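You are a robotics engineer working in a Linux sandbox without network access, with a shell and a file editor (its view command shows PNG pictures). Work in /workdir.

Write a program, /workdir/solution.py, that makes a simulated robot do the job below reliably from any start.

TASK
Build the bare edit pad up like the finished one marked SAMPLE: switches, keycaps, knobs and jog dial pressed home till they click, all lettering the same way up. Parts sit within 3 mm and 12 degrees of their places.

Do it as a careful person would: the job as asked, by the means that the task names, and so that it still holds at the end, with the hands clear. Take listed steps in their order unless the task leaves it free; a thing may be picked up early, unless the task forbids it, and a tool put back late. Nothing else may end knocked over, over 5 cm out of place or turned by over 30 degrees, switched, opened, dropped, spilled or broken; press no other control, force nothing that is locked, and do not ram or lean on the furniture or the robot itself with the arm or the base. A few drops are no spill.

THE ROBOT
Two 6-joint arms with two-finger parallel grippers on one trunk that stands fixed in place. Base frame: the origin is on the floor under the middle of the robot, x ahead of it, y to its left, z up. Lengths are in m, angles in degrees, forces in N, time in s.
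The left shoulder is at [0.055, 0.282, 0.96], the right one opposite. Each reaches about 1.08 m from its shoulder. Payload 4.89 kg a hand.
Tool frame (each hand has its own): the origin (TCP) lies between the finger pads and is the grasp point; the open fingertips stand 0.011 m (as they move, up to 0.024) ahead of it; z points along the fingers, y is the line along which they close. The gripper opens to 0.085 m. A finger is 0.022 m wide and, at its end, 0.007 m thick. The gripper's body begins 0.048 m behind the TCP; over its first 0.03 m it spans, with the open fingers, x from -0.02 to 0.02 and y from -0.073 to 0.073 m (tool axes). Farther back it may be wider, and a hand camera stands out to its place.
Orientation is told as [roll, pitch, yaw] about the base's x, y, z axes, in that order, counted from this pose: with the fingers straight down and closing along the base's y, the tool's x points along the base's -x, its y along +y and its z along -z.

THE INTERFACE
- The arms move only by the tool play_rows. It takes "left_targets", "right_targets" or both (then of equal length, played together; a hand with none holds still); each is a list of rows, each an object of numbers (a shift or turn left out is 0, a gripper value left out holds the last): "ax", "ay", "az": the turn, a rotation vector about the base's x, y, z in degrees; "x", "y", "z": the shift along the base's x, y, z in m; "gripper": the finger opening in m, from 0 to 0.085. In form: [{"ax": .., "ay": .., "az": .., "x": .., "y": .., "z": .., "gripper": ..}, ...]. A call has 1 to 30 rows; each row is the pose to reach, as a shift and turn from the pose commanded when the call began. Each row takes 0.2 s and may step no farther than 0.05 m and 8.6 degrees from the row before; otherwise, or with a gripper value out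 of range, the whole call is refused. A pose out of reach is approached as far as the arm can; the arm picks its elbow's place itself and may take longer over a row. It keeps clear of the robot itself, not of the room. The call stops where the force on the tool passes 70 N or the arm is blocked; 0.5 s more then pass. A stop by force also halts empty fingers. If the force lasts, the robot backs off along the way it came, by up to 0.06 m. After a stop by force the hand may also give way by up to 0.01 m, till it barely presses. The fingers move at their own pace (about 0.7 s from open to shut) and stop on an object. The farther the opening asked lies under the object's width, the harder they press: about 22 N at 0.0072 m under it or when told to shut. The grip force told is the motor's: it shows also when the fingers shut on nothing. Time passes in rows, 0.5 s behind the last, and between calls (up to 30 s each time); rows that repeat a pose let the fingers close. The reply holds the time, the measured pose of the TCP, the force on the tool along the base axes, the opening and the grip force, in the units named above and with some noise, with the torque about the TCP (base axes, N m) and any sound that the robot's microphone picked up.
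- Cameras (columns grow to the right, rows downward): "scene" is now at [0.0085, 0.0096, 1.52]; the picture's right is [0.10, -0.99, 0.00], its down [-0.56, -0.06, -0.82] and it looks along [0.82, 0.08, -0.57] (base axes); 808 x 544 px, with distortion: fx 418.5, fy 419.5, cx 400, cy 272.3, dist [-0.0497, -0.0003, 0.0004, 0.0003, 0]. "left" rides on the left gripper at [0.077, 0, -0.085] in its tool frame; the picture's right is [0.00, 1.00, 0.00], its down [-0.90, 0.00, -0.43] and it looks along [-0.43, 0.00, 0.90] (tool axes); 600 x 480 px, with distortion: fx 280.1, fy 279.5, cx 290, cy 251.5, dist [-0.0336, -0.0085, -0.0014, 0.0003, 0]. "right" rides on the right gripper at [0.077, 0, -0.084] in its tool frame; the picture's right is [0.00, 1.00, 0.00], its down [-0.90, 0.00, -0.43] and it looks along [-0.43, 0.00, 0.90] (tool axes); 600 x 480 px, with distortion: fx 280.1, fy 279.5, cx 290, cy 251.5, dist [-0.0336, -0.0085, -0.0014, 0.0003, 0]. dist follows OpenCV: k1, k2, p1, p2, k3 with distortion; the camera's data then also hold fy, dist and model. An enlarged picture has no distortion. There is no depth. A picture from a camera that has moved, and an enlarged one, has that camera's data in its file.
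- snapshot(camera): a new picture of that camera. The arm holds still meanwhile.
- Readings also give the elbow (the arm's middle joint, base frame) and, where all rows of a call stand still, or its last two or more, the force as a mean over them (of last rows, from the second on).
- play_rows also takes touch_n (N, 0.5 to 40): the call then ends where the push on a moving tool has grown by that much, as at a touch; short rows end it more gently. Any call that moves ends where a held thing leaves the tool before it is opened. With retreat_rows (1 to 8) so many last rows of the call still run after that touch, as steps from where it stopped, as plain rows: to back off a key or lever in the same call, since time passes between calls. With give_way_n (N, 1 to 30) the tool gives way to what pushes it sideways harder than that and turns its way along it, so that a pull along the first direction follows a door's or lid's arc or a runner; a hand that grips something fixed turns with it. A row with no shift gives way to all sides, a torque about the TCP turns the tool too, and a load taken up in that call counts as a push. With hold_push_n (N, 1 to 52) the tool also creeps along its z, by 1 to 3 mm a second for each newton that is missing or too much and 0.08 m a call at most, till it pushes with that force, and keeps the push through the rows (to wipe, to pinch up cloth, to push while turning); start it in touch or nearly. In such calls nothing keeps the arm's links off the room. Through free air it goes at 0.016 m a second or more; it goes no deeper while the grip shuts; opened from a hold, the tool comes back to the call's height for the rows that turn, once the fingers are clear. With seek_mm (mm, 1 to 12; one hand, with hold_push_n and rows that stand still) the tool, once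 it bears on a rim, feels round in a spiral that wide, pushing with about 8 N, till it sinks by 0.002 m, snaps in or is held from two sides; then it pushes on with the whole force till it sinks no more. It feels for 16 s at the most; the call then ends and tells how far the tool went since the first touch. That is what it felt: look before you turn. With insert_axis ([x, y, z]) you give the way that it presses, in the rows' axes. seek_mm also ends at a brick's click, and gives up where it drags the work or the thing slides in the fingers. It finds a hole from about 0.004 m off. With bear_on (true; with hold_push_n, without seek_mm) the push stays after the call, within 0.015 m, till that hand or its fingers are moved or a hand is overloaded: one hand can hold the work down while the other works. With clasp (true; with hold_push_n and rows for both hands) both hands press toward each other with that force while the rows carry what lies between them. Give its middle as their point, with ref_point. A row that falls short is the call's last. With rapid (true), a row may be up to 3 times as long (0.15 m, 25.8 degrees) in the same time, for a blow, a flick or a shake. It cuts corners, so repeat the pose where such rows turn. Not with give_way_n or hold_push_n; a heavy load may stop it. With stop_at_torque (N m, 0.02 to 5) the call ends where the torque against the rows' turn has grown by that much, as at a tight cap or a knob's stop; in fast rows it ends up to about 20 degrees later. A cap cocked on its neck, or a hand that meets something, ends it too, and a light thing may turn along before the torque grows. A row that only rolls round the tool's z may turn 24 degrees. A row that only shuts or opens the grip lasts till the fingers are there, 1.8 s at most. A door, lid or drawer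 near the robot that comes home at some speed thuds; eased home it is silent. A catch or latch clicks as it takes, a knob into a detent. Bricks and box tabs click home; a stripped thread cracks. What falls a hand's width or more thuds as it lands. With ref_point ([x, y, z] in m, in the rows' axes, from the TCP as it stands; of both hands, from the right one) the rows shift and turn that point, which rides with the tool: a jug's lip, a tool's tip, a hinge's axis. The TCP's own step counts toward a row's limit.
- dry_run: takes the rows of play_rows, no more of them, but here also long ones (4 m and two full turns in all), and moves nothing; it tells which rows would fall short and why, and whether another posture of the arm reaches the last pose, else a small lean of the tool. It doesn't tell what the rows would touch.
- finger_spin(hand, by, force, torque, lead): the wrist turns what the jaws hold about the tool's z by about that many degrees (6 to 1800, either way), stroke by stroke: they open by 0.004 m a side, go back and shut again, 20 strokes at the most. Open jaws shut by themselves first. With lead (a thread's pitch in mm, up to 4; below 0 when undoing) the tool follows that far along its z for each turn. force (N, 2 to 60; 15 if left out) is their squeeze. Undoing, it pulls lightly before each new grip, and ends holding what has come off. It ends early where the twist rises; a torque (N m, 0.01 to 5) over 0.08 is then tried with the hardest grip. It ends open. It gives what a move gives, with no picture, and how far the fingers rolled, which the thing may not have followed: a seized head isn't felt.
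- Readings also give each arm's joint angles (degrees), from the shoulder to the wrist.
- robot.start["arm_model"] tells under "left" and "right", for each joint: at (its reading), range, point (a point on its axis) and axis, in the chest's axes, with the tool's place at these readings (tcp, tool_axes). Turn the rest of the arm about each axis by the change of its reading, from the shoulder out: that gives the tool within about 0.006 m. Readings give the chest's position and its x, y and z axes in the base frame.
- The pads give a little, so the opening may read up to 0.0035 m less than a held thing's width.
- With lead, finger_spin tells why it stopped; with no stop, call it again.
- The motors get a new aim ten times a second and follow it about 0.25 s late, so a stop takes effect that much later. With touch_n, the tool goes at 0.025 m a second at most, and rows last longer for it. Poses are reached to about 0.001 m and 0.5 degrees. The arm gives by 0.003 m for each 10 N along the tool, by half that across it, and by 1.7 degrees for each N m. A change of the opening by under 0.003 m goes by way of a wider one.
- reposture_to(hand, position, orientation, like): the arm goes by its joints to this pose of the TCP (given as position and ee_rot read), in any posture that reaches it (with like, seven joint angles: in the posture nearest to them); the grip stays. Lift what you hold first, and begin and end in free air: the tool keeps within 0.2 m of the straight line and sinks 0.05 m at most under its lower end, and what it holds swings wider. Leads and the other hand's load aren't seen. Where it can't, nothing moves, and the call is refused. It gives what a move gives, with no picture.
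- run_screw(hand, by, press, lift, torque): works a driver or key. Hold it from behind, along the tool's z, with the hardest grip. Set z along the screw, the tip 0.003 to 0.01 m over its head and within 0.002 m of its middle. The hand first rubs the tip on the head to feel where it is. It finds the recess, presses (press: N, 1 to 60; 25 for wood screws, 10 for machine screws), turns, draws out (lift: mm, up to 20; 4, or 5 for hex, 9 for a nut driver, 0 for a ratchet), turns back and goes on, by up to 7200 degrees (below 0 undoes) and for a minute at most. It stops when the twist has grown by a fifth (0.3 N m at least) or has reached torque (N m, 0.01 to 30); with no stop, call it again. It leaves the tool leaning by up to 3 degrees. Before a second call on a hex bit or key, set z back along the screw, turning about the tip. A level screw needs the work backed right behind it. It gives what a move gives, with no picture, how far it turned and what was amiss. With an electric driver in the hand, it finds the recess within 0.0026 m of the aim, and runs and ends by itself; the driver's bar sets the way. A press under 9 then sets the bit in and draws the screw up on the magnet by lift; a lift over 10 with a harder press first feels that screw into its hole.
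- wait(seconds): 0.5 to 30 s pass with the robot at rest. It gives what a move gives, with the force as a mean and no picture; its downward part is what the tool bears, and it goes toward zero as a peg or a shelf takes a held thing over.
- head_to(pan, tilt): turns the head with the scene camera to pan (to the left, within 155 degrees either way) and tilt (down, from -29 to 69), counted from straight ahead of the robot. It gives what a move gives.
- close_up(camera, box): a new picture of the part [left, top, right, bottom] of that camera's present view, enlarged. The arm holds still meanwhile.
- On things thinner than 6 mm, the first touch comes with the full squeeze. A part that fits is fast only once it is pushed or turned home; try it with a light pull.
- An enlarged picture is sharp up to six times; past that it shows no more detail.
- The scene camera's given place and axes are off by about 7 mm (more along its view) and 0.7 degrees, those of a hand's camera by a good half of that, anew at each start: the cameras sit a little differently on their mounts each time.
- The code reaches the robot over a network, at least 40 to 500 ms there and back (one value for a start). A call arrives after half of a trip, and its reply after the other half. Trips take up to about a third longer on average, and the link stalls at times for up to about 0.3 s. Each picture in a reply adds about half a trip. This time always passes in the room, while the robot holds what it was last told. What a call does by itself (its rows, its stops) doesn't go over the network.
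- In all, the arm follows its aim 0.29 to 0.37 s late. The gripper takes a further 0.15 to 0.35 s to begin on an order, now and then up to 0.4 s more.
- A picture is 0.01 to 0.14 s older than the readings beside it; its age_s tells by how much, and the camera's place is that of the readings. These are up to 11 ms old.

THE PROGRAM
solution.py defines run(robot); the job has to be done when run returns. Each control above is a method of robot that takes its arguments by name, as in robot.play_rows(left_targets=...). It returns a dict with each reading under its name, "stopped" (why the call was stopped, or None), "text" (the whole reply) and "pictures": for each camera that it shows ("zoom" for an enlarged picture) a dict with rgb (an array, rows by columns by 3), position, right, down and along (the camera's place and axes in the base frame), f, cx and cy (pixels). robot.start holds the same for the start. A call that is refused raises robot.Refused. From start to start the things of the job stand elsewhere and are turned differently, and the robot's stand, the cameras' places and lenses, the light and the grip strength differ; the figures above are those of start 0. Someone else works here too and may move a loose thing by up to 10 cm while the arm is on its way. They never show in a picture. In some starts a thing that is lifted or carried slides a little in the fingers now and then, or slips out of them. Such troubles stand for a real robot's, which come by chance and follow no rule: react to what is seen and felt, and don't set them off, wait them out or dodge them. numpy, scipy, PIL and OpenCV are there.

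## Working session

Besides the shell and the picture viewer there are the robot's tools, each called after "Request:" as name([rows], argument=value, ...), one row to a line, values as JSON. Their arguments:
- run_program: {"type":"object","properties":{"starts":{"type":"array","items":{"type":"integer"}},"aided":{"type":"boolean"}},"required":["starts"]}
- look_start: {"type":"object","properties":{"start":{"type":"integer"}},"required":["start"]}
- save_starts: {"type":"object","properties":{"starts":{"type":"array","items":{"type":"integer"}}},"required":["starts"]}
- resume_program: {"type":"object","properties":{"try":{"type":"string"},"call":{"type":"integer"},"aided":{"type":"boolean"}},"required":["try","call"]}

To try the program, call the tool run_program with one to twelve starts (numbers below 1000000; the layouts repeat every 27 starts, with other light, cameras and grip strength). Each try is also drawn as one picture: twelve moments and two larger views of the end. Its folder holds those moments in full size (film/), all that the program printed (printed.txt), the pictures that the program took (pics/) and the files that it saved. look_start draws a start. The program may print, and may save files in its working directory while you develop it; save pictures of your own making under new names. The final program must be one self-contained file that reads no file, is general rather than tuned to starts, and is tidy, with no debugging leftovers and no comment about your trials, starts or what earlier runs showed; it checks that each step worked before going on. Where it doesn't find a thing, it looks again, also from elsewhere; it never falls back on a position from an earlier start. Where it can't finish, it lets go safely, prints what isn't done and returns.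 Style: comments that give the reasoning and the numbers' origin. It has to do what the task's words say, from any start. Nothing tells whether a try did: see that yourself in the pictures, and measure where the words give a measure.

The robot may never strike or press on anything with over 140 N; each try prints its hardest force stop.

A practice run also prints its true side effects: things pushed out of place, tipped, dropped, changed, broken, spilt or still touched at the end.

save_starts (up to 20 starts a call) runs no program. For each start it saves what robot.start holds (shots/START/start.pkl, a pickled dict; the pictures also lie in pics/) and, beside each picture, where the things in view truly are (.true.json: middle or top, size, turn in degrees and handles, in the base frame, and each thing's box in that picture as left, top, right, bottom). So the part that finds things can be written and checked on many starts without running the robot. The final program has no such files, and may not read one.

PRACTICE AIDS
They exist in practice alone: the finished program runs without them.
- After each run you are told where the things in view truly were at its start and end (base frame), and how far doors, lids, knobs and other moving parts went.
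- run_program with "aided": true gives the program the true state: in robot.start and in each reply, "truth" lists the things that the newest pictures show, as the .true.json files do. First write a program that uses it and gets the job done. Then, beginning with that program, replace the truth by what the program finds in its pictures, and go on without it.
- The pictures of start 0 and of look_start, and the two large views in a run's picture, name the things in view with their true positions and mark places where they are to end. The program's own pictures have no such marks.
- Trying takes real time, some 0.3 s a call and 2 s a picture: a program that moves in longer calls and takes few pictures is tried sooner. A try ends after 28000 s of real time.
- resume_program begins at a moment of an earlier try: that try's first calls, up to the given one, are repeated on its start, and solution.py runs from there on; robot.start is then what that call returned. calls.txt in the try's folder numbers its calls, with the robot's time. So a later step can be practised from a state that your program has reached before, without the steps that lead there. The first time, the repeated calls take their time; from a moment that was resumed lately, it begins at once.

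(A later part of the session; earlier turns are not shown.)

```bash
cd /workdir && cat src/i_arm.py src/j_plan.py
```

```text
# ----------------------------------------------------------------------------
# The robot's cameras and arms
# ----------------------------------------------------------------------------

class Mishap(Exception):
    """A step didn't work out; the caller looks again and tries anew."""


class Camera:
    def __init__(self, robot, name):
        self.robot, self.name = robot, name
        self.mount_error = np.eye(4)
        self.wood = None
        self.frame = View(robot.start["pictures"][name])  # a whole picture, to aim close-ups

    def view_of(self, picture):
        return View(picture, self.mount_error, self.wood)

    def get_ready(self):
        self.frame.pose = self.frame.given @ self.mount_error

    def snapshot(self):
        self.get_ready()
        self.frame = self.view_of(self.robot.snapshot(camera=self.name)["pictures"][self.name])
        return self.frame

    def close_up(self, point, width):
        """An enlarged picture that is about `width` wide at the point."""
        self.get_ready()
        size = self.frame.size
        half = size * np.clip(width * self.frame.scale_at(point) / size[0], 1 / 6, 0.95) / 2
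        middle = np.clip(self.frame.project(point), half, size - half)
        box = np.r_[middle - half, middle + half].round(1).tolist()
        return self.view_of(self.robot.close_up(camera=self.name, box=box)["pictures"]["zoom"])


class HandCamera(Camera):
    def __init__(self, robot, arm):
        super().__init__(robot, arm.side)
        self.arm = arm
        self.mount = inverse(arm.tool) @ self.frame.given

    def view_of(self, picture):
        # A picture's own position carries an offset in the base frame that no mount
        # error can stand for, so the place is taken from the tool's reading.
        axes = np.column_stack([picture[k] for k in ("right", "down", "along")])
        place = self.arm.tool[:3, 3] - axes @ inverse(self.mount)[:3, 3]
        return View({**picture, "position": place}, self.mount_error, self.wood,
                    [apply(self.arm.tool, corners) for corners in hand_screens(self.arm.gap)])

    def get_ready(self):
        self.arm.come_to_rest()
        self.frame.pose = self.arm.tool @ self.mount @ self.mount_error


FINGER_HALF_WIDTH = 11 * MM


def fingertip(gap):
    """How far the fingertips stand ahead of the TCP; they swing forward as they shut."""
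    return np.interp(gap / MM, [16, 30, 45, 60, 85], [24, 23.4, 21.7, 19.1, 11]) * MM


def both_sides(points, gap):
    """Points given in mm from the middle of one finger's inner tip edge, for both
    fingers and in the tool's frame."""
    points = points * MM + [0, gap / 2, fingertip(gap)]
    return [points, points * [1, -1, 1]]


def hand_screens(gap):
    """The corners of the fingers, knuckles and palm, which hide things from the camera."""
    return (both_sides(lattice([-12, 12], [0, 15], [0.5, -45]), gap)
            + both_sides(np.vstack([lattice([-21, 21], [0, 36], [-40]),
                                    lattice([-21, 21], [0, 66], [-95])]), gap)
            + [lattice([-38, 38], [-45, 45], [-85, -62]) * MM])


@lru_cache
def hand_points(gap):
    """Points on the fingers, and farther apart on knuckles, camera, body and wrist."""
    across = np.linspace(-11, 11, 5)
    fingers = np.vstack([lattice(across, [0, 7], [0]), lattice(across, [0, 13], [-7, -20, -35])])
    rims = [np.column_stack([radius * np.cos(np.arange(10) * np.pi / 5),
                             radius * np.sin(np.arange(10) * np.pi / 5), np.full(10, z)]) * MM
            for radius, z in ((38, -76), (38, -120), (45, -170), (60, -240))]
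    rest = [*both_sides(lattice([-18, 0, 18], [14, 32], [-45, -65]), gap), *rims,
            lattice([-18, 18], [-66, -48, 48, 66], [-68]) * MM,
            lattice([55, 75, 92], [-15, 15], [-72, -100]) * MM]
    return np.vstack(both_sides(fingers, gap)), np.vstack(rest)


class Arm:
    # From the arm model: the wrist's bend lies 0.242 m behind the TCP, 0.1 m from
    # the forearm's end and 0.134 m beside the arm's plane. Upper arm and forearm
    # stretch to 0.817 m and the wrist rolls by 175 degrees; both keep a reserve.
    HAND, LINK, BESIDE, STRETCH, ROLL = 0.242, 0.1, 0.134, 0.808, 168
    HOUSING = 0.08 * unit(lattice([-1, 0, 1], [-1, 0, 1], [-0.8]))  # a joint's underside
    ROW_SHIFT, ROW_TURN, ROWS = 0.045, 8.0, 30  # just within the limits of play_rows

    def __init__(self, robot, side):
        self.robot, self.side = robot, side
        self.base = np.add(robot.start["chest position"],
                           robot.start["arm_model"][side]["point"][0])
        self.outward = np.sign(self.base[1])
        # Beside the trunk it is out of the head camera's view and the other arm's way.
        self.parking = pose_of(self.base + [0.36, 0.14 * self.outward, 0.06], DOWNWARD)
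        self.note(robot.start)
        self.aim = self.tool
        self.at_rest = True

    def note(self, reply):
        rotation = Rotation.from_euler("xyz", reply[self.side + "_ee_rot"], degrees=True)
        self.tool = pose_of(reply[self.side + "_position"], rotation.as_matrix() @ DOWNWARD)
        self.gap = reply[self.side + "_finger_gap"]
        return reply

    def come_to_rest(self):
        if not self.at_rest:
            self.note(self.robot.wait(seconds=0.5))
            self.at_rest = True

    def linkage(self, poses):
        """The wrist's three joints at poses of the tool, from the forearm's end outward."""
        ahead = poses[..., :3, 2]
        bend = poses[..., :3, 3] - self.HAND * ahead
        x, y, _ = (bend - self.base).T
        beside = -self.outward * self.BESIDE
        pan = (np.arctan2(y, x) - np.arcsin(np.clip(beside / np.hypot(x, y), -1, 1)))[..., None]
        sideways = np.cos(pan) * Y - np.sin(pan) * X
        middle = bend - self.LINK * unit(np.cross(ahead, sideways))
        return middle - beside * sideways, middle, bend

    def posture(self, poses):
        """How far the arm is stretched, and the wrist's roll."""
        end, middle, bend = self.linkage(poses)
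        link = np.einsum("...i,...ij->...j", middle - bend, poses[..., :3, :3])
        return norm(end - self.base), np.degrees(np.arctan2(link[..., 1], link[..., 0]))

    def wrist_points(self, poses):
        """Points under the first two joints, which come down low when the hand leans far."""
        return np.concatenate([joint[..., None, :] + self.HOUSING
                               for joint in self.linkage(poses)[:2]], axis=-2)

    def rolling(self, poses, start):
        return abs(self.posture(poses)[1] - self.posture(start)[1])

    def effort(self, poses):
        """A cost for each pose: endless out of reach, and rising near the limits."""
        stretch, roll = self.posture(poses)
        cost = ramp(stretch, self.STRETCH - 0.02, self.STRETCH) + ramp(abs(roll), 150, self.ROLL)
        return np.where((stretch < self.STRETCH) & (abs(roll) < self.ROLL), 0.5 * cost, np.inf)

    def way_between(self, start, goal, pace=1):
        """Poses one row apart. The hand goes round the way that its wrist allows."""
        ends = []
        for pose in (start, goal):
            ahead = pose[:3, 2]
            lean = unit(np.cross(-UP, ahead)) * angle_between(-UP, ahead)
            yaw = heading(-turn(-lean) @ pose[:3, 0])
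            roll = self.posture(pose)[1]
            ends.append(np.r_[pose[:3, 3], lean, roll + wrap(yaw - roll)])
        span = ends[1] - ends[0]
        turning = norm(span[3:6]) + abs(span[6])
        rows = int(max(norm(span[:3]) / (pace * self.ROW_SHIFT), turning / self.ROW_TURN)) + 1
        return [pose_of(e[:3], turn(e[3:6]) @ turn(UP * e[6]) @ DOWNWARD)
                for e in np.linspace(*ends, rows + 1)[1:]]

    def drawn_in(self, pose):
        """The pose, moved toward the shoulder as far as it takes to reach it."""
        inward = unit((self.base - pose[:3, 3]) * [1, 1, 0])
        for _ in range(40):
            if self.posture(pose)[0] <= self.STRETCH:
                break
            pose = shifted(pose, 5 * MM * inward)
        return pose

    def play(self, poses, gap=None, **options):
        """Plays poses as rows; gives the last reply. It ends where a call is stopped."""
        for first in range(0, len(poses), self.ROWS):
            batch = poses[first:first + self.ROWS]
            rows = [dict(zip(("x", "y", "z", "ax", "ay", "az"),
                             np.r_[pose[:3, 3] - self.aim[:3, 3],
                                   turn_of(pose[:3, :3] @ self.aim[:3, :3].T)].tolist()),
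                         **({} if gap is None else {"gripper": float(gap)}))
                    for pose in batch]
            try:
                reply = self.note(self.robot.play_rows(**{self.side + "_targets": rows}, **options))
            except self.robot.Refused as refusal:
                raise Mishap("the move was refused: %s" % refusal) from None
            self.at_rest = False
            if reply["stopped"] or norm(self.tool[:3, 3] - batch[-1][:3, 3]) > 15 * MM:
                self.aim = self.tool
                break
            self.aim = batch[-1]
        return reply

    def move(self, goal, gap=None, **options):
        return self.play(self.way_between(self.aim, goal), gap, **options)

    def push(self, poses, force, **options):
        """Plays poses while pushing straight down."""
        reply = self.play(poses, hold_push_n=force, insert_axis=[0, 0, -1], **options)
        self.aim = self.tool
        return reply

    def rise(self, height):
        return self.move(self.drawn_in(shifted(self.aim, UP * height)))

    def settle(self, goal):
        """Friction leaves the arm a few mm short of its aim; this makes up for it.
        Each move also scatters by some 0.4 mm, which is not worth chasing."""
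        for _ in range(3):
            error = (goal - self.tool)[:3, 3]
            if norm(error * [1, 1, 0.7]) < 0.65 * MM:
                break
            self.aim = shifted(goal, -0.7 * error)
            if self.move(goal)["stopped"]:
                raise Mishap("the arm was stopped")
        self.aim = goal

    def set_gap(self, gap):
        return self.play([self.aim] * 2, gap)


# ----------------------------------------------------------------------------
# Choosing grasps, and places to look from. Costs have no unit; as a yardstick,
# setting a part down to grasp it anew costs DETOUR.
# ----------------------------------------------------------------------------

DETOUR, HOPELESS = 3.0, 100.0
HOVER = 35 * MM       # from here the camera sees past the fingers what lies under them
OPENING = 7 * MM      # the fingers open by this much more than the part is wide
TIP_CLEARANCE = 1.5 * MM


def clash(arm, relief, poses, gap, margin=0.0):
    """A cost for how far the hand would reach into things at each pose. It is soft,
    because the relief is only a limit to what may be there."""
    fingers, rest = (points @ np.swapaxes(poses[..., :3, :3], -1, -2) + poses[..., None, :3, 3]
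                     for points in hand_points(gap))
    # A near miss counts for about a third of a hit.
    tips = sum(weight * ramp(relief.depths(fingers, widening) + margin, 0, 5 * MM)
               for widening, weight in ((0, 80), (2, 30)))
    bulk = sum(weight * ramp(relief.depths(rest, widening) + margin, -8 * MM, 25 * MM)
               for widening, weight in ((2, 6), (10, 3)))
    wrist = 30 * ramp(relief.depths(arm.wrist_points(poses), 10) + margin, -15 * MM, 15 * MM)
    return tips.mean(-1) + bulk.max(-1) + 6 * bulk.mean(-1) + wrist.max(-1) + 6 * wrist.mean(-1)


def working_cost(arm, relief, poses, width):
    """The cost of coming straight down to each pose to grip or let go of a part."""
    cost = arm.effort(poses) + arm.effort(pose_of(UP * (HOVER + 5 * MM)) @ poses)
    possible = np.isfinite(cost)
    cost[possible] += clash(arm, relief, poses[possible], width + OPENING)
    return cost


def within_finger(points, tip, axes):
    """How far points lie inside the outline of a finger's pad."""
    across, _, behind = ((tip - points) @ axes).T
    return np.minimum(behind, FINGER_HALF_WIDTH - abs(across))


def finger_holds(kind, lean, clearances, shifts):
    """(cost, tool's pose in the part's frame) for a hand that leans about the line
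    along which it closes, with the fingers off the middle by each shift (mm). They cover
    as much of the flank as they can, yet keep each (tilt of the part, ground clearance)."""
    axes = turn(Y * lean) @ DOWNWARD
    across, _, ahead = axes.T
    half, foot, top = kind.flank
    flank = lattice(np.linspace(-half, half, 13), [0], np.linspace(foot, top, 9)) * MM
    grounds = [(turn(Y * tilt)[2], clearance) for tilt, clearance in clearances]
    for shift in shifts:
        tip = flank.mean(0) + shift * MM * across
        spares = [(tip @ up - FINGER_HALF_WIDTH * abs(across @ up)
                   - (kind.shape.corners @ up).min() - clearance) / -(ahead @ up)
                  for up, clearance in grounds]
        tip = tip + min(*spares, 12 * MM) * ahead
        cover = ramp(within_finger(flank, tip, axes), 0, 1 * MM).mean()
        if cover > 0.1:
            yield (np.interp(cover, [0.1, 0.55], [9, 0]) + (shift / 6) ** 2,
                   pose_of(tip - fingertip(kind.width) * ahead, axes))


@dataclass
class Grasp:
    cost: float                # of the hold itself, and the least that is to come after it
    arm: Arm
    hold: np.ndarray           # the tool's pose in the part's frame
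    lying: np.ndarray = None   # how the part is to lie on a spot; None if it goes to its seat
    outlook: np.ndarray = 0.0  # for each spot, the added cost of going on from there


@dataclass
class Drag:
    """The shut fingertips bear on a part and draw it out of a tight or distant place."""
    arm: Arm
    hold: np.ndarray           # the tool's pose in the part's frame
    way: np.ndarray


def seat_poses(pad, seat):
    return np.array([pad @ pose_of(seat.foot, turn(UP * angle))
                     for angle in range(0, 360, seat.kind.symmetry)])


def best_target(kind, grasp, relief, targets, start):
    """The tool's pose that puts a held part into the cheapest of its possible poses; gives
    (cost, pose). Rolling the wrist from the tool's pose `start` only breaks ties."""
    poses = targets @ grasp.hold
    costs = (working_cost(grasp.arm, relief, poses, kind.width) + grasp.outlook
             + grasp.arm.rolling(poses, start) / 500 + 2 * norm((poses - start)[:, :3, 3]))
    return costs.min(), poses[costs.argmin()]


class GraspPlanner:
    """Finds the grasp that brings a part to its seat, or else to one of the `spots`
    (level poses on the desk), where it can be grasped better. `failed` are poses of
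    the tool at which getting hold of a part has gone wrong."""

    def __init__(self, arms, relief, kind, spots, failed):
        self.arms, self.relief, self.kind = arms, relief, kind
        self.spots, self.failed = spots, failed

    def choose(self, pose, targets):
        """A Grasp or a Drag for the part at `pose`; `targets` are its poses in the seat."""
        seating = self.seating(targets)
        options = seating if tilt_of(pose) < UPRIGHT else []
        if seating and len(self.spots):
            upright = self.outlook(seating, np.eye(4))
            options = options + self.righting(pose, upright)
            if tilt_of(pose) > 60:  # it may have to be laid on its side elsewhere first
                side = self.kind.shape.resting(turn(Y * 90))
                options += self.turning(pose, min(tilt_of(pose), 100),
                                        self.outlook(self.righting(side, upright), side))
        options.sort(key=lambda grasp: grasp.cost)
        plans = [self.cheapest(options, pose)]
        if options and plans[0][0] > options[0].cost + 2 * DETOUR:
            plans += self.dragging(options, pose)
        cost, plan = min(plans, key=lambda pair: pair[0])
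        if not np.isfinite(cost):
            raise Mishap("it is out of reach")
        return plan

    def seating(self, targets):
        """The ways to hold a part that can press it home."""
        kind, options = self.kind, []
        # A switch sinks into the pad, and the fingers must stay above that.
        clearance = max(TIP_CLEARANCE, 1.2 * MM - kind.home)
        spins = np.array([spun(np.eye(4), angle) for angle in range(0, 360, kind.grip_step)])
        for lean, arm in itertools.product(range(-36, 37, 3), self.arms):
            for cost, hold in finger_holds(kind, lean, [(0, clearance)], range(-4, 5, 2)):
                costs = working_cost(arm, self.relief, targets[0] @ spins @ hold, kind.width)
                if kind.symmetry == kind.grip_step:
                    costs[:] = costs.min()
                costs += cost + (lean / kind.easy_lean) ** 2
                options += [Grasp(each, arm, spin @ hold)
                            for each, spin in zip(costs, spins) if np.isfinite(each)]
        return options

    def outlook(self, options, lying):
        """For each spot, the cost of going on by one of the options if the part lay there."""
        costs = [np.full(len(self.spots), HOPELESS)]
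        for arm in self.arms:
            for grasp in sorted((g for g in options if g.arm is arm), key=lambda g: g.cost)[:16]:
                poses = self.spots @ lying @ grasp.hold
                costs.append(grasp.cost + working_cost(arm, self.relief, poses, self.kind.width))
        return np.min(costs, axis=0)

    def righting(self, pose, outlook):
        """The ways to set a part down upright, or so nearly that it settles on its foot."""
        return [grasp for share in (0, 0.5, 1)
                for grasp in self.turning(pose, share * self.kind.settling, outlook + 2 * share)]

    def turning(self, pose, final_tilt, outlook):
        """The ways to turn a part about the line between the fingers and set it down."""
        kind, options = self.kind, []
        least, outlook = outlook.min(), outlook - outlook.min()
        for angle, slant in itertools.product(range(0, 360, max(kind.grip_step, 30)),
                                              range(-60, 61, 5)):
            frame = spun(np.eye(4), angle)
            up = (pose @ frame)[2, :3]
            tilt = np.degrees(np.arctan2(-up[0], up[2]))
            left, lean = np.copysign(final_tilt, tilt), slant - tilt
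            if abs(lean + left) > 60 or abs(up[1]) > 0.7 or abs(left) > abs(tilt) + 3:
                continue
            axes = turn(frame[:3, 1] * left)
            if final_tilt > 45:  # the outlook holds for a part whose top points along the spot's x
                axes = turn(-UP * heading(axes[:, 2])) @ axes
            lying = kind.shape.resting(axes)
            # The fingers may end a little under the part, which then has that far to fall.
            clearances = [(tilt, TIP_CLEARANCE), (left, -2 * MM)]
            for cost, hold in finger_holds(kind, lean, clearances, range(-8, 9, 2)):
                fingers = apply(lying @ frame @ hold, hand_points(kind.width)[0])
                fall = max(TIP_CLEARANCE - fingers[:, 2].min(), 0)
                cost += (DETOUR + least + fall / (4 * MM) + (up[1] / 0.15) ** 2
                         + (slant ** 2 + (lean + left) ** 2) / 40 ** 2)
                options += [Grasp(cost, arm, frame @ hold, shifted(lying, UP * fall), outlook)
                            for arm in self.arms]
        return options

    def repetition(self, poses):
        """A cost for coming down in a way that has already failed."""
        costs = np.zeros(len(poses))
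        for tool in self.failed:
            apart = norm((poses - tool) @ [0, 0, fingertip(0), 1])
            _, closing, ahead = abs((poses * tool)[:, :3, :3].sum(1)).T
            costs += 12 * ramp(apart, 20 * MM, 0) * ramp(closing, 0.8, 1) * ramp(ahead, 0.7, 1)
        return costs

    def gripping(self, options, pose):
        """Each option's cost, together with that of gripping the part at `pose`."""
        starts = pose @ np.reshape([grasp.hold for grasp in options], (-1, 4, 4))
        costs = self.repetition(starts) + [grasp.cost for grasp in options]
        for arm in self.arms:
            these = np.array([grasp.arm is arm for grasp in options], bool)
            costs[these] += (working_cost(arm, self.relief, starts[these], self.kind.width)
                             + norm((starts[these] - arm.aim)[:, :3, 3])
                             + abs(arm.posture(starts[these])[1]) / 1000)
        return costs

    def cheapest(self, options, pose):
        """The best option, with the cost of setting the part down; gives (cost, grasp)."""
        costs, best = self.gripping(options, pose), (np.inf, None)
        for number in np.argsort(costs):
            cost, grasp = costs[number], options[number]
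            if cost >= best[0]:
                break
            if grasp.lying is not None:
                cost += best_target(self.kind, grasp, self.relief, self.spots @ grasp.lying,
                                    pose @ grasp.hold)[0]
            if cost < best[0]:
                best = cost, grasp
        return best

    def dragging(self, options, pose):
        """(cost, Drag) for straight ways, each with the cost of the grasp at its end."""
        corners = apply(pose, self.kind.shape.corners)
        top = corners[corners[:, 2] > corners[:, 2].max() - 0.8 * MM].mean(0)
        sequels = options[:100] + options[100::len(options) // 300 + 1]
        bearings = [(arm, *pressing_pose(arm, self.relief, top, 30, self.repetition))
                    for arm in self.arms]
        for angle, length in lattice(range(0, 360, 30), (15, 30, 55)):
            way = turn(UP * angle) @ X * length * MM
            stations = np.linspace(0, way, 6)[1:]
            blocked = ramp(self.relief.depths(corners + stations[:, None]), 2 * MM, 8 * MM)
            onward = (min(self.gripping(sequels, shifted(pose, way)).min(), HOPELESS)
                      + 60 * blocked.mean(1).max() + length / 40 + 2 * DETOUR)
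            if self.relief.inland(top + way) > 20 * MM:
                for arm, cost, tool in bearings:
                    poses = np.array([shifted(tool, station) for station in stations])
                    cost += (arm.effort(poses) + clash(arm, self.relief, poses, 0)).max()
                    yield cost + onward, Drag(arm, inverse(pose) @ tool, way)


def poses_of(places, axes):
    poses = np.tile(np.eye(4), (len(axes), 1, 1))
    poses[:, :3, :3], poses[:, :3, 3] = axes, places
    return poses


def pressing_pose(arm, relief, point, easy_lean=10, extra_cost=lambda poses: 0):
    """The best pose for the shut fingertips to bear on a point; gives (cost, pose).
    Where the hand has to lean, they bear with their lower edge."""
    yaws, leans = lattice(range(0, 360, 15), range(-45, 46, 5)).T
    axes = turn(np.outer(yaws, UP)) @ turn(np.outer(leans, Y)) @ DOWNWARD
    edge = -np.sign(leans)[:, None] * (FINGER_HALF_WIDTH - 1 * MM)
    poses = poses_of(point - edge * axes[..., 0] - fingertip(0) * axes[..., 2], axes)
    costs = (arm.effort(poses) + arm.effort(pose_of(UP * HOVER) @ poses) + (leans / easy_lean) ** 2
             + clash(arm, relief, poses, 0, margin=-1 * MM) + arm.rolling(poses, arm.aim) / 300
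             + extra_cost(poses))
    return costs.min(), poses[costs.argmin()]


def viewpoint(arm, relief, point, distance, other_eyes=(), wish=None):
    """A pose from which the hand's camera sees a point well above the fingers, from
    another side than `other_eyes`; gives (cost, pose). `wish` is a yaw and lean to
    keep near; without it the view is as steep, and the turn as small, as may be."""
    outward = unit((point - arm.base) * [1, 1, 0])
    camera = arm.camera.mount[:3, 3]
    sight = unit(np.array([-0.28, 0, 1]))  # in the tool's frame; the fingers begin at -0.55
    yaws, leans, swings, farther = lattice(range(-150, 151, 25), range(-10, 51, 10),
                                           (-15, 0, 15), (1, 1.2, 1.45, 1.8)).T
    axes = (turn(np.outer(leans, np.cross(outward, UP)) + np.outer(swings, outward))
            @ turn(np.outer(yaws + heading(outward), UP)) @ DOWNWARD)
    rays = axes @ sight
    poses = poses_of(point - rays * (distance * farther)[:, None] - axes @ camera, axes)
    costs = arm.effort(poses) + clash(arm, relief, poses, 0.06, margin=20 * MM) + 3 * (farther - 1)
    on_ray = point - rays[:, None] * np.arange(0.04, 0.16, 0.01)[:, None]
    costs += 3 * (relief.depths(on_ray) > 0).any(1)
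    if wish:
        costs += ((yaws - wish[0]) / 40) ** 2 + ((leans - wish[1]) / 20) ** 2 + (swings / 20) ** 2
    else:
        costs += (6 * (1 + rays[:, 2]) + arm.rolling(poses, arm.aim) / 150
                  + (leans ** 2 + swings ** 2) / 50 ** 2)
    for eye in other_eyes:
        costs += 4 * ramp(norm(rays - unit(point - eye)), 0.45, 0.1)
    return costs.min(), poses[costs.argmin()]
```

```bash
cd /workdir && cat src/k_job.py
```

```text
# ----------------------------------------------------------------------------
# Knowing where things are
# ----------------------------------------------------------------------------

NO_LOAD = np.zeros((0, 3))


class Bench:
    """The arms, and what is known of the desk, the pad and the sample."""
    LOOK = 0.19  # from the camera to what it examines: the fingers then clear the pad

    def __init__(self, robot):
        self.robot = robot
        self.head = Camera(robot, "scene")
        self.arms = [Arm(robot, side) for side in ("left", "right")]
        for arm in self.arms:
            arm.camera = HandCamera(robot, arm)
        self.arm = None  # the one that is out over the desk
        self.pad = self.sample = self.desk = None
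        self.seats = seats_for([])
        self.calibrated = False

    def get_bearings(self):
        for arm in self.arms:
            arm.move(arm.parking)
        head_sighting = self.find_pad_and_sample()
        self.survey()
        seen_from_head = self.socket_middle()
        nearer, farther = sorted(self.arms, key=lambda arm: norm(seen_from_head - arm.base))
        self.calibrate(nearer, height_known=False)
        if norm((self.socket_middle() - seen_from_head)[:2]) < 35 * MM:  # or it was moved meanwhile
            self.head.mount_error = solve_mount([head_sighting], self.pad, [0.01] * 4)[0]
        # The farther arm can't vary its lean enough to tell the height by itself.
        self.calibrate(farther, height_known=True)
        self.calibrated = True
        self.survey()

    def socket_middle(self):
        return apply(self.pad, SOCKETS.mean(0))

    def head_close_ups(self):
        """Close-ups of the room that the arms reach, from the middle outward."""
        below_shoulders = self.arms[0].base[2] - 0.17
        for pan in (0, 35, -35):
            self.robot.head_to(pan=pan, tilt=41)
            self.head.snapshot()
            for x, y in itertools.product((0.85, 0.6, 1.1), (0.12, -0.12, 0.36, -0.36)):
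                yield self.head.close_up(turn(UP * pan) @ [x, y, below_shoulders], 0.44)

    def find_pad_and_sample(self):
        """Gives the head's view of the sockets, to calibrate it later."""
        for view in self.head_close_ups():
            found = find_sockets(view)
            if found:
                view = self.head.close_up(apply(found[0], SOCKETS.mean(0)), 0.34)
                found = find_sockets(view)
            if found:
                _, (self.pad, sockets) = best_of(
                    (search([view], BARE, [reading[0]], 2 * MM, 2 * MM)[0][0], reading)
                    for reading in (found, half_turned(*found)))
                self.head.wood = wood_shade(view, self.pad)
                self.read_sample()
                return view, sockets
        raise Mishap("the bare pad is nowhere to be seen")

    def read_sample(self):
        for view in self.head_close_ups():
            for rough in sample_poses(view)[:1]:
                sample = fit_sample(self.head.close_up(apply(rough, SOCKETS.mean(0)), 0.34))
                if sample is None:
                    continue
                view = self.head.close_up(sample[:3, 3], 0.25)
                self.sample = refine([view], FINISHED, sample, (X, Y, UP), (X, Y, UP))
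                keycaps = read_keycaps(view, self.sample)
                if len({kind.name for kind in keycaps}) == len(keycaps):
                    self.seats = seats_for(keycaps)
                    return
        raise Mishap("the sample can't be read")

    def calibrate(self, arm, height_known):
        """Finds how the hand's camera sits on its mount, which is off by more than
        the parts allow, from views of the sockets with the hand turned four ways."""
        for attempt in range(4):
            sightings = []
            for distance, wish in ((0.3, (0, 0)), (0.2, (-100, 0)), (0.2, (0, 30)),
                                   (0.2, (100, 0))):
                self.look_at(self.socket_middle(), distance + 0.02 * attempt, arm, wish=wish)
                for width in (0.15, 0.36):
                    view = arm.camera.close_up(self.socket_middle(), width)
                    found = find_sockets(view)
                    if found:
                        _, (self.pad, sockets) = best_of(
                            (reading[0][:3, 0] @ self.pad[:3, 0], reading)
                            for reading in (found, half_turned(*found)))
                        if height_known:
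                            self.pad[2, 3] = self.desk.height + PAD_HEIGHT
                        self.desk.set_height(self.pad)
                        sightings.append((view, sockets))
                        break
            if len(sightings) >= (4 if attempt < 2 else 3):
                spread = [100, 100, 0.01 if height_known else 100, 100]
                mount_error, pad, miss = solve_mount(sightings, self.pad, spread)
                # A larger miss means that the pad was moved between the views.
                if miss < 0.5 * MM:
                    arm.camera.mount_error, self.pad = mount_error, pad
                    arm.camera.wood = wood_shade(arm.camera.snapshot(), pad)
                    self.desk.set_height(pad)
                    return
        raise Mishap("the %s camera can't be calibrated" % arm.side)

    def survey(self):
        """Maps the desk anew from the head."""
        self.use(None)
        self.robot.head_to(pan=float(heading(self.pad[:3, 3])), tilt=41)
        self.head.snapshot()
        if self.calibrated:
            self.follow_pad(self.head.close_up(self.pad[:3, 3], 0.5), swing=45)
            sample = fit_sample(self.head.close_up(apply(self.sample, SOCKETS.mean(0)), 0.4))
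            self.sample = self.sample if sample is None else sample
        self.desk = Desk(self.pad, self.sample)
        for y in (-0.45, -0.15, 0.15, 0.45):
            self.desk.add(self.head.close_up(self.pad[:3, 3] + [-0.02, y, 0], 0.55), self.pad)
        self.desk.find_edge()

    def relief(self, left_out=()):
        known = [(pad_shape(self.seats), self.pad), (STAND + FINISHED, self.sample)]
        return Relief(self.desk, known, left_out)

    def use(self, arm):
        """Only one arm works at a time; the other one waits beside the trunk."""
        if self.arm not in (arm, None):
            self.travel(self.arm.parking)
        self.arm = arm

    def travel(self, goal, gap=None, load=NO_LOAD):
        """Takes the working arm to a pose, as high as the hand and its `load` (points
        in the tool's frame) must go to pass 15 mm over all that is on the way."""
        arm = self.arm
        way = [arm.aim] + arm.way_between(arm.aim, goal)
        halfway = [(a + b) / 2 for a, b in zip(way, way[1:])]
        hand, relief, lifts = np.vstack([*hand_points(arm.gap), load]), self.relief(), []
        for pose in way[1:-1] + halfway:
            points = np.vstack([apply(pose, hand), arm.wrist_points(pose)])
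            lifts.append((relief.depths(points, widening=10).max() + 15 * MM, pose))
        height = max([pose[2, 3] + lift for lift, pose in lifts if lift > 0], default=0)
        corners = [arm.aim]
        for pose in [arm.drawn_in(shifted(p, UP * max(height - p[2, 3], 0))) for p in way] + [goal]:
            if not np.allclose(pose, corners[-1], atol=1e-5):
                corners.append(pose)
        pace = 0.45 if len(load) else 1  # a part that is dropped at speed skids far
        rows = [row for a, b in zip(corners, corners[1:]) for row in arm.way_between(a, b, pace)]
        reply = arm.play(rows or [goal], gap)
        if reply["stopped"] or not np.allclose(arm.aim, goal, atol=1e-4):
            raise Mishap("the arm didn't arrive: %s" % reply["stopped"])

    def look_at(self, point, distance=LOOK, arm=None, **wishes):
        """Brings a hand's camera over a point; the working arm's, if it can go there."""
        relief, options = self.relief(), []
        for each in [arm] if arm else self.arms:
            cost, pose = viewpoint(each, relief, point, distance, **wishes)
            options.append((-cost - (each is not self.arm), each, pose))
        merit, arm, pose = best_of(options)
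        if not np.isfinite(merit):
            raise Mishap("no hand can look there")
        self.use(arm)
        self.travel(pose, gap=0.06)
        return arm.camera

    def follow_pad(self, view, reach=0.11, swing=0, needed=0.56):
        """Fits the pad anew, since presses nudge it and someone may have moved it. Tells
        whether the picture shows it within `reach`, and turned by `swing` at the most."""
        shape = pad_shape(self.seats)
        yaws = range(-swing, swing + 1, 3)
        rough = search([view], shape, [spun(self.pad, yaw) for yaw in yaws], reach, 1.7 * MM)
        near = [spun(best_of(rough)[1], yaw) for yaw in np.arange(-3.2, 3.3, 0.8)]
        starts = self.pad, best_of(search([view], shape, near, 5 * MM, 1 * MM))[1]
        poses = [refine([view], shape, start, reach=1.5 * MM) for start in starts]
        score, pose = best_of((agreement(view, shape, pose), pose) for pose in poses)
        if score > needed:
            self.pad = pose
        return score > needed

    def seek_pad(self, load=NO_LOAD):
        """Looks for the pad from where the hand is, then from higher up and elsewhere."""
        eyes = []
        for distance in (None, 0.3, 0.3, 0.36):
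            if distance:
                _, pose = viewpoint(self.arm, self.relief(), self.pad[:3, 3], distance, eyes)
                self.travel(pose, load=load)
            view = self.arm.camera.snapshot()
            view.hide(apply(self.arm.tool, load))
            if self.follow_pad(view, needed=0.59) or self.follow_pad(view, swing=45):
                self.desk.add(view, self.pad)
                return
            eyes.append(view.eye)
        raise Mishap("the pad is out of sight")

    def seat_at(self, kind, pose):
        """The seat into which a part at this pose has sunk, or None."""
        place = (inverse(self.pad) @ pose)[:3, 3]
        for seat in self.seats:
            if (seat.kind is kind and tilt_of(pose) < UPRIGHT
                    and norm((place - seat.foot)[:2]) < 3 * MM
                    and place[2] < kind.home + 0.7 * kind.stroke):
                return seat
        return None

    def fitted(self, kind):
        """The poses of the parts of a kind that are home."""
        return [self.pad @ pose_of(seat.foot)
                for seat in self.seats if seat.done and seat.kind is kind]

    def candidates(self, kind, passed, hints):
        """The likely places of a loose part, best first, without those `passed`."""
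        seats = apply(self.pad, [seat.place for seat in self.seats])
        passed = passed + [home[:3, 3] for home in self.fitted(kind)]
        places = []
        for score, place in self.desk.likely_places(kind, self.pad):
            ground = place - UP * Desk.PART_MIDDLE
            if (top_of(STAND, self.sample, ground) > 60 * MM
                    or any(norm((place - other)[:2]) < 14 * MM for other in passed)):
                continue
            if norm((seats - place)[:, :2]).min() < 10 * MM:
                score *= 0.4  # more likely a piece of the pad
            distance = norm(place - hints[-1]) if hints else 0.15 * norm(place - self.pad[:3, 3])
            places.append((score * np.exp(-distance / 0.4), place))
        return [place for _, place in sorted(places, key=lambda pair: -pair[0])]

    def has_room(self, kind, pose):
        """Whether a loose part can lie there: not sunk in the desk or the pad, nor in
        the place of a fitted part or of one of the sample's."""
        middle = apply(pose, kind.shape.middle)
        return (apply(pose, kind.shape.corners)[:, 2].min() > self.desk.height - 1.5 * MM
                and middle[2] > self.ground_at(middle)
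                and all(norm(apply(pad, seat.middle) - middle) > min(0.6 * seat.kind.width, 12 * MM)
                        for pad in (self.pad, self.sample) for seat in self.seats
                        if seat.done or pad is self.sample))

    def ground_at(self, place):
        return self.desk.height + top_of(CASE, self.pad, np.r_[place[:2], self.desk.height])

    def examine(self, kind, place):
        """Looks at a place from two sides; gives (quality, pose) of a loose part of
        this kind there."""
        views, heights = [], self.desk.height + kind.shape.middle[2] + np.arange(0, 46, 3) * MM
        place = np.r_[place[:2], self.ground_at(place) + kind.shape.middle[2]]
        for _ in range(2):
            camera = self.look_at(place, other_eyes=[view.eye for view in views],
                                  arm=self.arm if views else None)
            self.desk.add(camera.snapshot(), self.pad)
            views.append(camera.close_up(place, 0.07 + 1.6 * kind.width))
            for home in self.fitted(kind):
                views[-1].hide(apply(home, kind.shape.corners))
            score, place = locate(views, kind, place, heights if views[1:] else [place[2]])
            if score < 0.2:
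                return 0, None
        quality, seen, pose = identify(views, kind, {seat.kind for seat in self.seats}, place,
                                       self.ground_at(place), self.has_room)
        if seen is not kind or quality < FAIR_FIT:
            return 0, None
        if pose[2, 3] > self.desk.height + PAD_HEIGHT / 2:
            self.seek_pad()  # so high up, it may be a fitted part on a pad that has been moved
        if kind.grip_step < 90 and tilt_of(pose) > UPRIGHT:
            pose = spun(pose, heading(pose[2, :2]))  # a round part: so that its y is level
        return (quality, pose) if self.has_room(kind, pose) else (0, None)

    def sweep(self):
        """Adds views from above to the map: the head can't see behind things."""
        for y, x in itertools.product((0.4, 0.2, 0, -0.2, -0.4), (-0.08, 0.1)):
            with suppress(Mishap):
                camera = self.look_at(self.pad[:3, 3] + [x, y, 0], 0.25)
                self.desk.add(camera.snapshot(), self.pad)

    def find(self, kind, hints):
        """The pose of a loose part, or None. It looks at the hinted places, then at the
        likely ones, and takes a doubtful fit only if none of them holds a sure one.
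        Failing that it maps the desk anew, from the head and then also from the hands."""
        for thoroughness in range(3):
            if thoroughness:
                self.survey()
            if thoroughness == 2:
                self.sweep()
            passed, fits = [], [(0, None)]
            for count in range(6 + 4 * thoroughness):
                places = hints[count:] or self.candidates(kind, passed, hints)
                if not places or fits[-1][0] > SURE_FIT:
                    break
                if count >= len(hints):
                    passed.append(places[0])
                with suppress(Mishap):
                    fits.append(self.examine(kind, places[0]))
            _, pose = best_of(fits)
            if pose is not None:
                return pose
        return None
```

```bash
cd /workdir && cat src/l_build.py
```

```text
# ----------------------------------------------------------------------------
# Building up the pad
# ----------------------------------------------------------------------------

class Builder:
    FEEL = 5         # N; a touch that ends a move toward the desk or the pad
    DRAG = 3         # N; enough for the fingertips to keep their hold on a part's top
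    PRESS = 12       # N; the parts click at 5 to 8, and round ones slide in the fingers from 15
    HOME = 1.3 * MM  # a part that hasn't clicked rests 2.3 mm or more over its home

    def __init__(self, bench):
        self.bench = bench
        self.kind = self.grasp = None  # what the working hand holds, and how
        self.failures = []             # poses of the tool at which no part came up

    @property
    def arm(self):
        return self.bench.arm

    @property
    def held(self):
        return self.arm.tool @ inverse(self.grasp.hold)

    @property
    def load(self):
        return apply(inverse(self.grasp.hold), self.kind.shape.corners) if self.kind else NO_LOAD

    def build(self):
        """Goes round the seats till all are filled or two rounds have brought nothing.
        A part that was hemmed in may be free once its neighbours have been fitted."""
        seats, filled = self.bench.seats, [0]
        while filled[-1] < len(seats) and (len(filled) < 3 or filled[-1] > max(filled[:-2])):
            for seat in seats:
                if not seat.done and (seat.under is None or seat.under.done):
                    self.fill(seat, [apply(self.bench.pad, seat.place)] if filled[1:] else [])
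            with suppress(Mishap):
                self.review()
            filled.append(sum(seat.done for seat in seats))

    def review(self):
        """Looks at every part on top once more: a finger may have dislodged it since."""
        bench = self.bench
        covered = [seat.under for seat in bench.seats if seat.done]
        bench.look_at(bench.pad[:3, 3])
        bench.seek_pad()
        for seat in bench.seats:
            if seat.done and seat not in covered:
                bench.look_at(apply(bench.pad, seat.foot))
                seat.done = self.is_home(seat, clicked=True)

    def fill(self, seat, hints):
        """Gets a part into its seat. `hints` are places to look for it first."""
        bench, kind = self.bench, seat.kind
        patience = len(self.failures) + 5
        for _ in range(10):
            if seat.done or len(self.failures) >= patience:
                return
            pose = bench.find(kind, hints)
            if pose is None:
                return
            hints = [apply(pose, kind.shape.middle)]
            try:
                # Out of a seat comes nothing but a keycap that sits the wrong way round.
                there = bench.seat_at(kind, pose)
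                if there:
                    there.done = self.is_home(there, clicked=False)
                    if there.done or kind.lettering is None:
                        continue
                spots = bench.desk.free_spots(kind, bench.pad[:3, 3] - 0.1 * X)
                planner = GraspPlanner(bench.arms, bench.relief([(kind.shape, pose)]), kind,
                                       spots, self.failures)
                plan = planner.choose(pose, seat_poses(bench.pad, seat))
                if isinstance(plan, Drag):
                    self.drag(kind, pose, plan)
                    hints.insert(0, hints[0] + plan.way)
                    continue
                self.pick(kind, pose, plan)
                if plan.lying is None:
                    hints = [apply(bench.pad, seat.place)]  # a stray part may block the seat
                    seat.done = self.insert(seat)
                else:
                    hints = [self.set_down(spots @ plan.lying)]
            except Mishap as mishap:
                print("%s: %s; trying again" % (kind.name, mishap))
                hints += self.let_go()

    def approach(self, kind, pose, plan, gap):
        """Brings the hand over a part and makes sure that it is still there; gives the
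        tool's pose at the part. That counts as a failure until it has worked."""
        arm, shape = plan.arm, kind.shape
        self.bench.use(arm)
        self.failures.append(pose @ plan.hold)
        self.bench.travel(shifted(pose @ plan.hold, UP * HOVER), gap)
        view = arm.camera.close_up(apply(pose, shape.middle), 0.04 + kind.width)
        if view.shows(edge_pixels(view, shape, pose)[1]).mean() > 0.5:
            pose = refine([view], shape, pose, reach=1.5 * MM)
            if agreement(view, shape, pose) < 0.45:
                raise Mishap("it is no longer where it was")
        return pose @ plan.hold

    def descend(self, goal):
        """Comes down by feel. Friction alone leaves the arm up to 4 mm short."""
        touched = self.arm.move(goal, touch_n=self.FEEL)["stopped"]
        if (self.arm.tool - goal)[2, 3] > (2 if touched else 7) * MM:
            raise Mishap("the hand was stopped on its way down")
        self.arm.settle(goal)

    def bear_on(self, goal, start, force):
        """Lowers the fingertips from `start` above a pose till they push with the force;
        gives their height over it. The arm gives by up to 0.7 mm for each newton."""
        heights = np.arange(start - 2 * MM, -(3 + 0.7 * force) * MM, -2 * MM)
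        self.arm.play([shifted(goal, UP * height) for height in heights], touch_n=force)
        return (self.arm.tool - goal)[2, 3]

    def drag(self, kind, pose, plan):
        arm, goal = plan.arm, self.approach(kind, pose, plan, 0)
        self.descend(shifted(goal, UP * 6 * MM))
        if self.bear_on(goal, 6 * MM, self.DRAG) > 3 * MM:
            raise Mishap("the fingertips don't reach it")
        shares = np.linspace(-0.15, 1, 24).clip(0)
        arm.push([shifted(arm.aim, plan.way * share) for share in shares], self.DRAG)
        arm.rise(HOVER)

    def pick(self, kind, pose, grasp):
        arm, goal = grasp.arm, self.approach(kind, pose, grasp, kind.width + OPENING)
        height = np.ptp(apply(pose, kind.shape.corners)[:, 2])
        self.descend(shifted(goal, UP * min(height, HOVER)))
        self.descend(goal)
        arm.set_gap(0)
        # The fingers centre the part between them; across them it stays where it was.
        miss = (inverse(goal) @ arm.tool)[:3, 3]
        self.kind, self.grasp = kind, replace(grasp, hold=grasp.hold @ pose_of(miss * [1, 0, 1]))
        if not self.grips():
            self.release()
            raise Mishap("the fingers didn't close on its sides")
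        arm.rise(HOVER)
        if not self.grips():
            raise Mishap("it slipped as it was lifted")
        self.failures.pop()

    def grips(self):
        """The pads give, so the opening may read 3.5 mm less than the part is wide."""
        return -3.5 * MM < self.arm.gap - self.kind.width < 2 * MM

    def check_hold(self, view):
        """Takes a small shift of the part in the fingers into account. One picture
        can't tell a shift across the fingers from one along them, so after a larger
        one the part has to be gripped anew."""
        if not self.grips():
            raise Mishap("it has slipped")
        shape = self.kind.shape
        starts = self.held, search([view], shape, [self.held], 9 * MM, 0.7 * MM)[0][1]
        score, pose = best_of((agreement(view, shape, pose), pose) for pose in
                              (refine([view], shape, start, turns=()) for start in starts))
        if score > agreement(view, shape, self.held) + 0.15:
            if norm((pose - self.held)[:3, 3]) > 2 * MM:
                raise Mishap("it has slid in the fingers")
            self.grasp.hold = inverse(pose) @ self.arm.tool

    def placing_pose(self, targets):
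        return best_target(self.kind, self.grasp, self.bench.relief(), targets, self.arm.aim)

    def hover(self, cost, goal):
        if not np.isfinite(cost):
            raise Mishap("its place is out of reach")
        self.bench.travel(shifted(goal, UP * HOVER), load=self.load)

    def hover_over_pad(self, plan):
        """Brings the hand over the pose that `plan` gives, and plans again if the pad
        has moved meanwhile. Gives that pose in the pad's frame."""
        bench = self.bench
        for _ in range(3):
            cost, goal = plan()
            on_pad = inverse(bench.pad) @ goal
            self.hover(cost, goal)
            bench.seek_pad(self.load)
            if np.allclose(bench.pad @ on_pad, goal, atol=[0.05, 0.05, 0.05, 3 * MM]):
                return on_pad
        raise Mishap("the pad doesn't stay in its place")

    def come_close(self, goal, kind):
        """Lowers the hand till the part would be just clear of its socket or shaft."""
        self.descend(shifted(goal, UP * (kind.stroke + 3 * MM)))

    def insert(self, seat):
        """Presses the held part into its seat; tells whether it is home."""
        bench, arm, kind = self.bench, self.arm, seat.kind
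        on_pad = self.hover_over_pad(lambda: self.placing_pose(seat_poses(bench.pad, seat)))
        self.come_close(bench.pad @ on_pad, kind)
        part_on_pad = on_pad @ inverse(self.grasp.hold)
        # Part and pad in one picture: what error the camera still has cancels out.
        view = arm.camera.close_up(apply(bench.pad, seat.foot) + 25 * MM * arm.tool[:3, 0], 0.13)
        self.check_hold(view)
        view.hide(apply(arm.tool, self.load))
        if not bench.follow_pad(view, reach=3 * MM, needed=0.5):
            raise Mishap("the pad has moved")
        goal = bench.pad @ part_on_pad @ self.grasp.hold
        self.come_close(goal, kind)
        clicked = self.press()
        level = abs((arm.tool - goal)[2, 3]) < self.HOME
        if not (clicked or level or self.is_stuck()):
            raise Mishap("it doesn't catch in its seat")
        self.release()
        return self.is_home(seat, clicked=clicked and level)

    def press(self):
        """Feels the held part into its seat and presses it; tells whether it clicked."""
        return "snap" in self.arm.push([self.arm.aim] * 10, self.PRESS, seek_mm=4)["text"]

    def is_stuck(self):
        """A light pull, too short to lift the pad by more than a hair."""
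        arm, start = self.arm, self.arm.aim
        reply = arm.play([shifted(start, UP * 3 * MM)] * 4)
        stuck = reply[arm.side + "_force"][2] < -2.5
        if stuck:
            arm.move(start)
        return stuck

    def is_home(self, seat, clicked):
        """A part that clicked and shows in its place is home. The microphone can miss a
        click, and a picture can be unclear: then the fingertips decide."""
        kind, home = seat.kind, self.bench.pad @ pose_of(seat.foot)
        view = self.arm.camera.close_up(apply(home, kind.shape.middle), 0.04 + kind.width)
        _, start = search([view], kind.shape, [home], 3 * MM, 0.7 * MM)[0]
        quality, _, pose = best_of(judged([view], kind, refine([view], kind.shape, each))
                                   for each in (home, start))
        if quality < POOR_FIT:
            return False
        if quality > FAIR_FIT:
            if kind.lettering is not None and angle_between(pose[:3, 0], home[:3, 0]) > 45:
                return False
            if clicked and norm((pose - home)[:3, 3]) < 2.5 * MM:
                return True
        return self.push_home(seat)

    def push_home(self, seat):
        """Presses on the part with the shut fingertips; tells whether its top is then
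        as high as it should be."""
        bench, arm, kind = self.bench, self.arm, seat.kind
        top = seat.foot + 2 * kind.shape.middle
        arm.set_gap(0)
        on_pad = self.hover_over_pad(
            lambda: pressing_pose(arm, bench.relief(), apply(bench.pad, top)))
        goal = bench.pad @ on_pad
        self.come_close(goal, kind)
        height = self.bear_on(goal, kind.stroke + 3 * MM, self.PRESS)
        arm.rise(HOVER)
        return abs(height) < self.HOME

    def set_down(self, targets):
        """Gives the place where the part now lies."""
        cost, goal = self.placing_pose(targets)
        self.hover(cost, goal)
        self.arm.move(shifted(goal, -UP * MM), touch_n=self.FEEL)
        return self.release()

    def release(self):
        """Opens the fingers just enough and lifts them off; gives the part's place."""
        place = apply(self.held, self.kind.shape.middle)
        self.arm.set_gap(min(max(self.kind.width, self.arm.gap) + OPENING, 0.085))
        self.kind = self.grasp = None
        self.arm.rise(HOVER)
        return place

    def let_go(self):
        """After a mishap: gets the hand clear, and puts what it still holds on the desk.
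        Gives the places where that part is likely to be."""
        arm, kind = self.arm, self.kind
        if arm:
            arm.rise(HOVER)
        if not kind:
            return []
        self.grasp.outlook = 0.0
        spots = self.bench.desk.free_spots(kind, self.held[:3, 3])
        for _ in range(2):
            if arm.gap > 4 * MM and len(spots):
                with suppress(Mishap):
                    return [self.set_down(spots @ kind.shape.resting(self.held[:3, :3]))]
        if arm.gap > 4 * MM:  # no free spot can be reached: down onto what lies beneath
            arm.move(shifted(arm.aim, UP * (self.bench.desk.height - self.held[2, 3])),
                     touch_n=self.FEEL)
        return [self.release()]


def run(robot):
    bench = Bench(robot)
    builder = Builder(bench)
    try:
        bench.get_bearings()
        builder.build()
    except (Mishap, robot.Refused) as trouble:
        print("Stopped:", trouble)
    with suppress(Mishap):
        builder.let_go()
        bench.use(None)
    missing = [seat.kind.name for seat in bench.seats if not seat.done]
    print("Not done: " + ", ".join(missing) if missing else "The pad is built up.")
```

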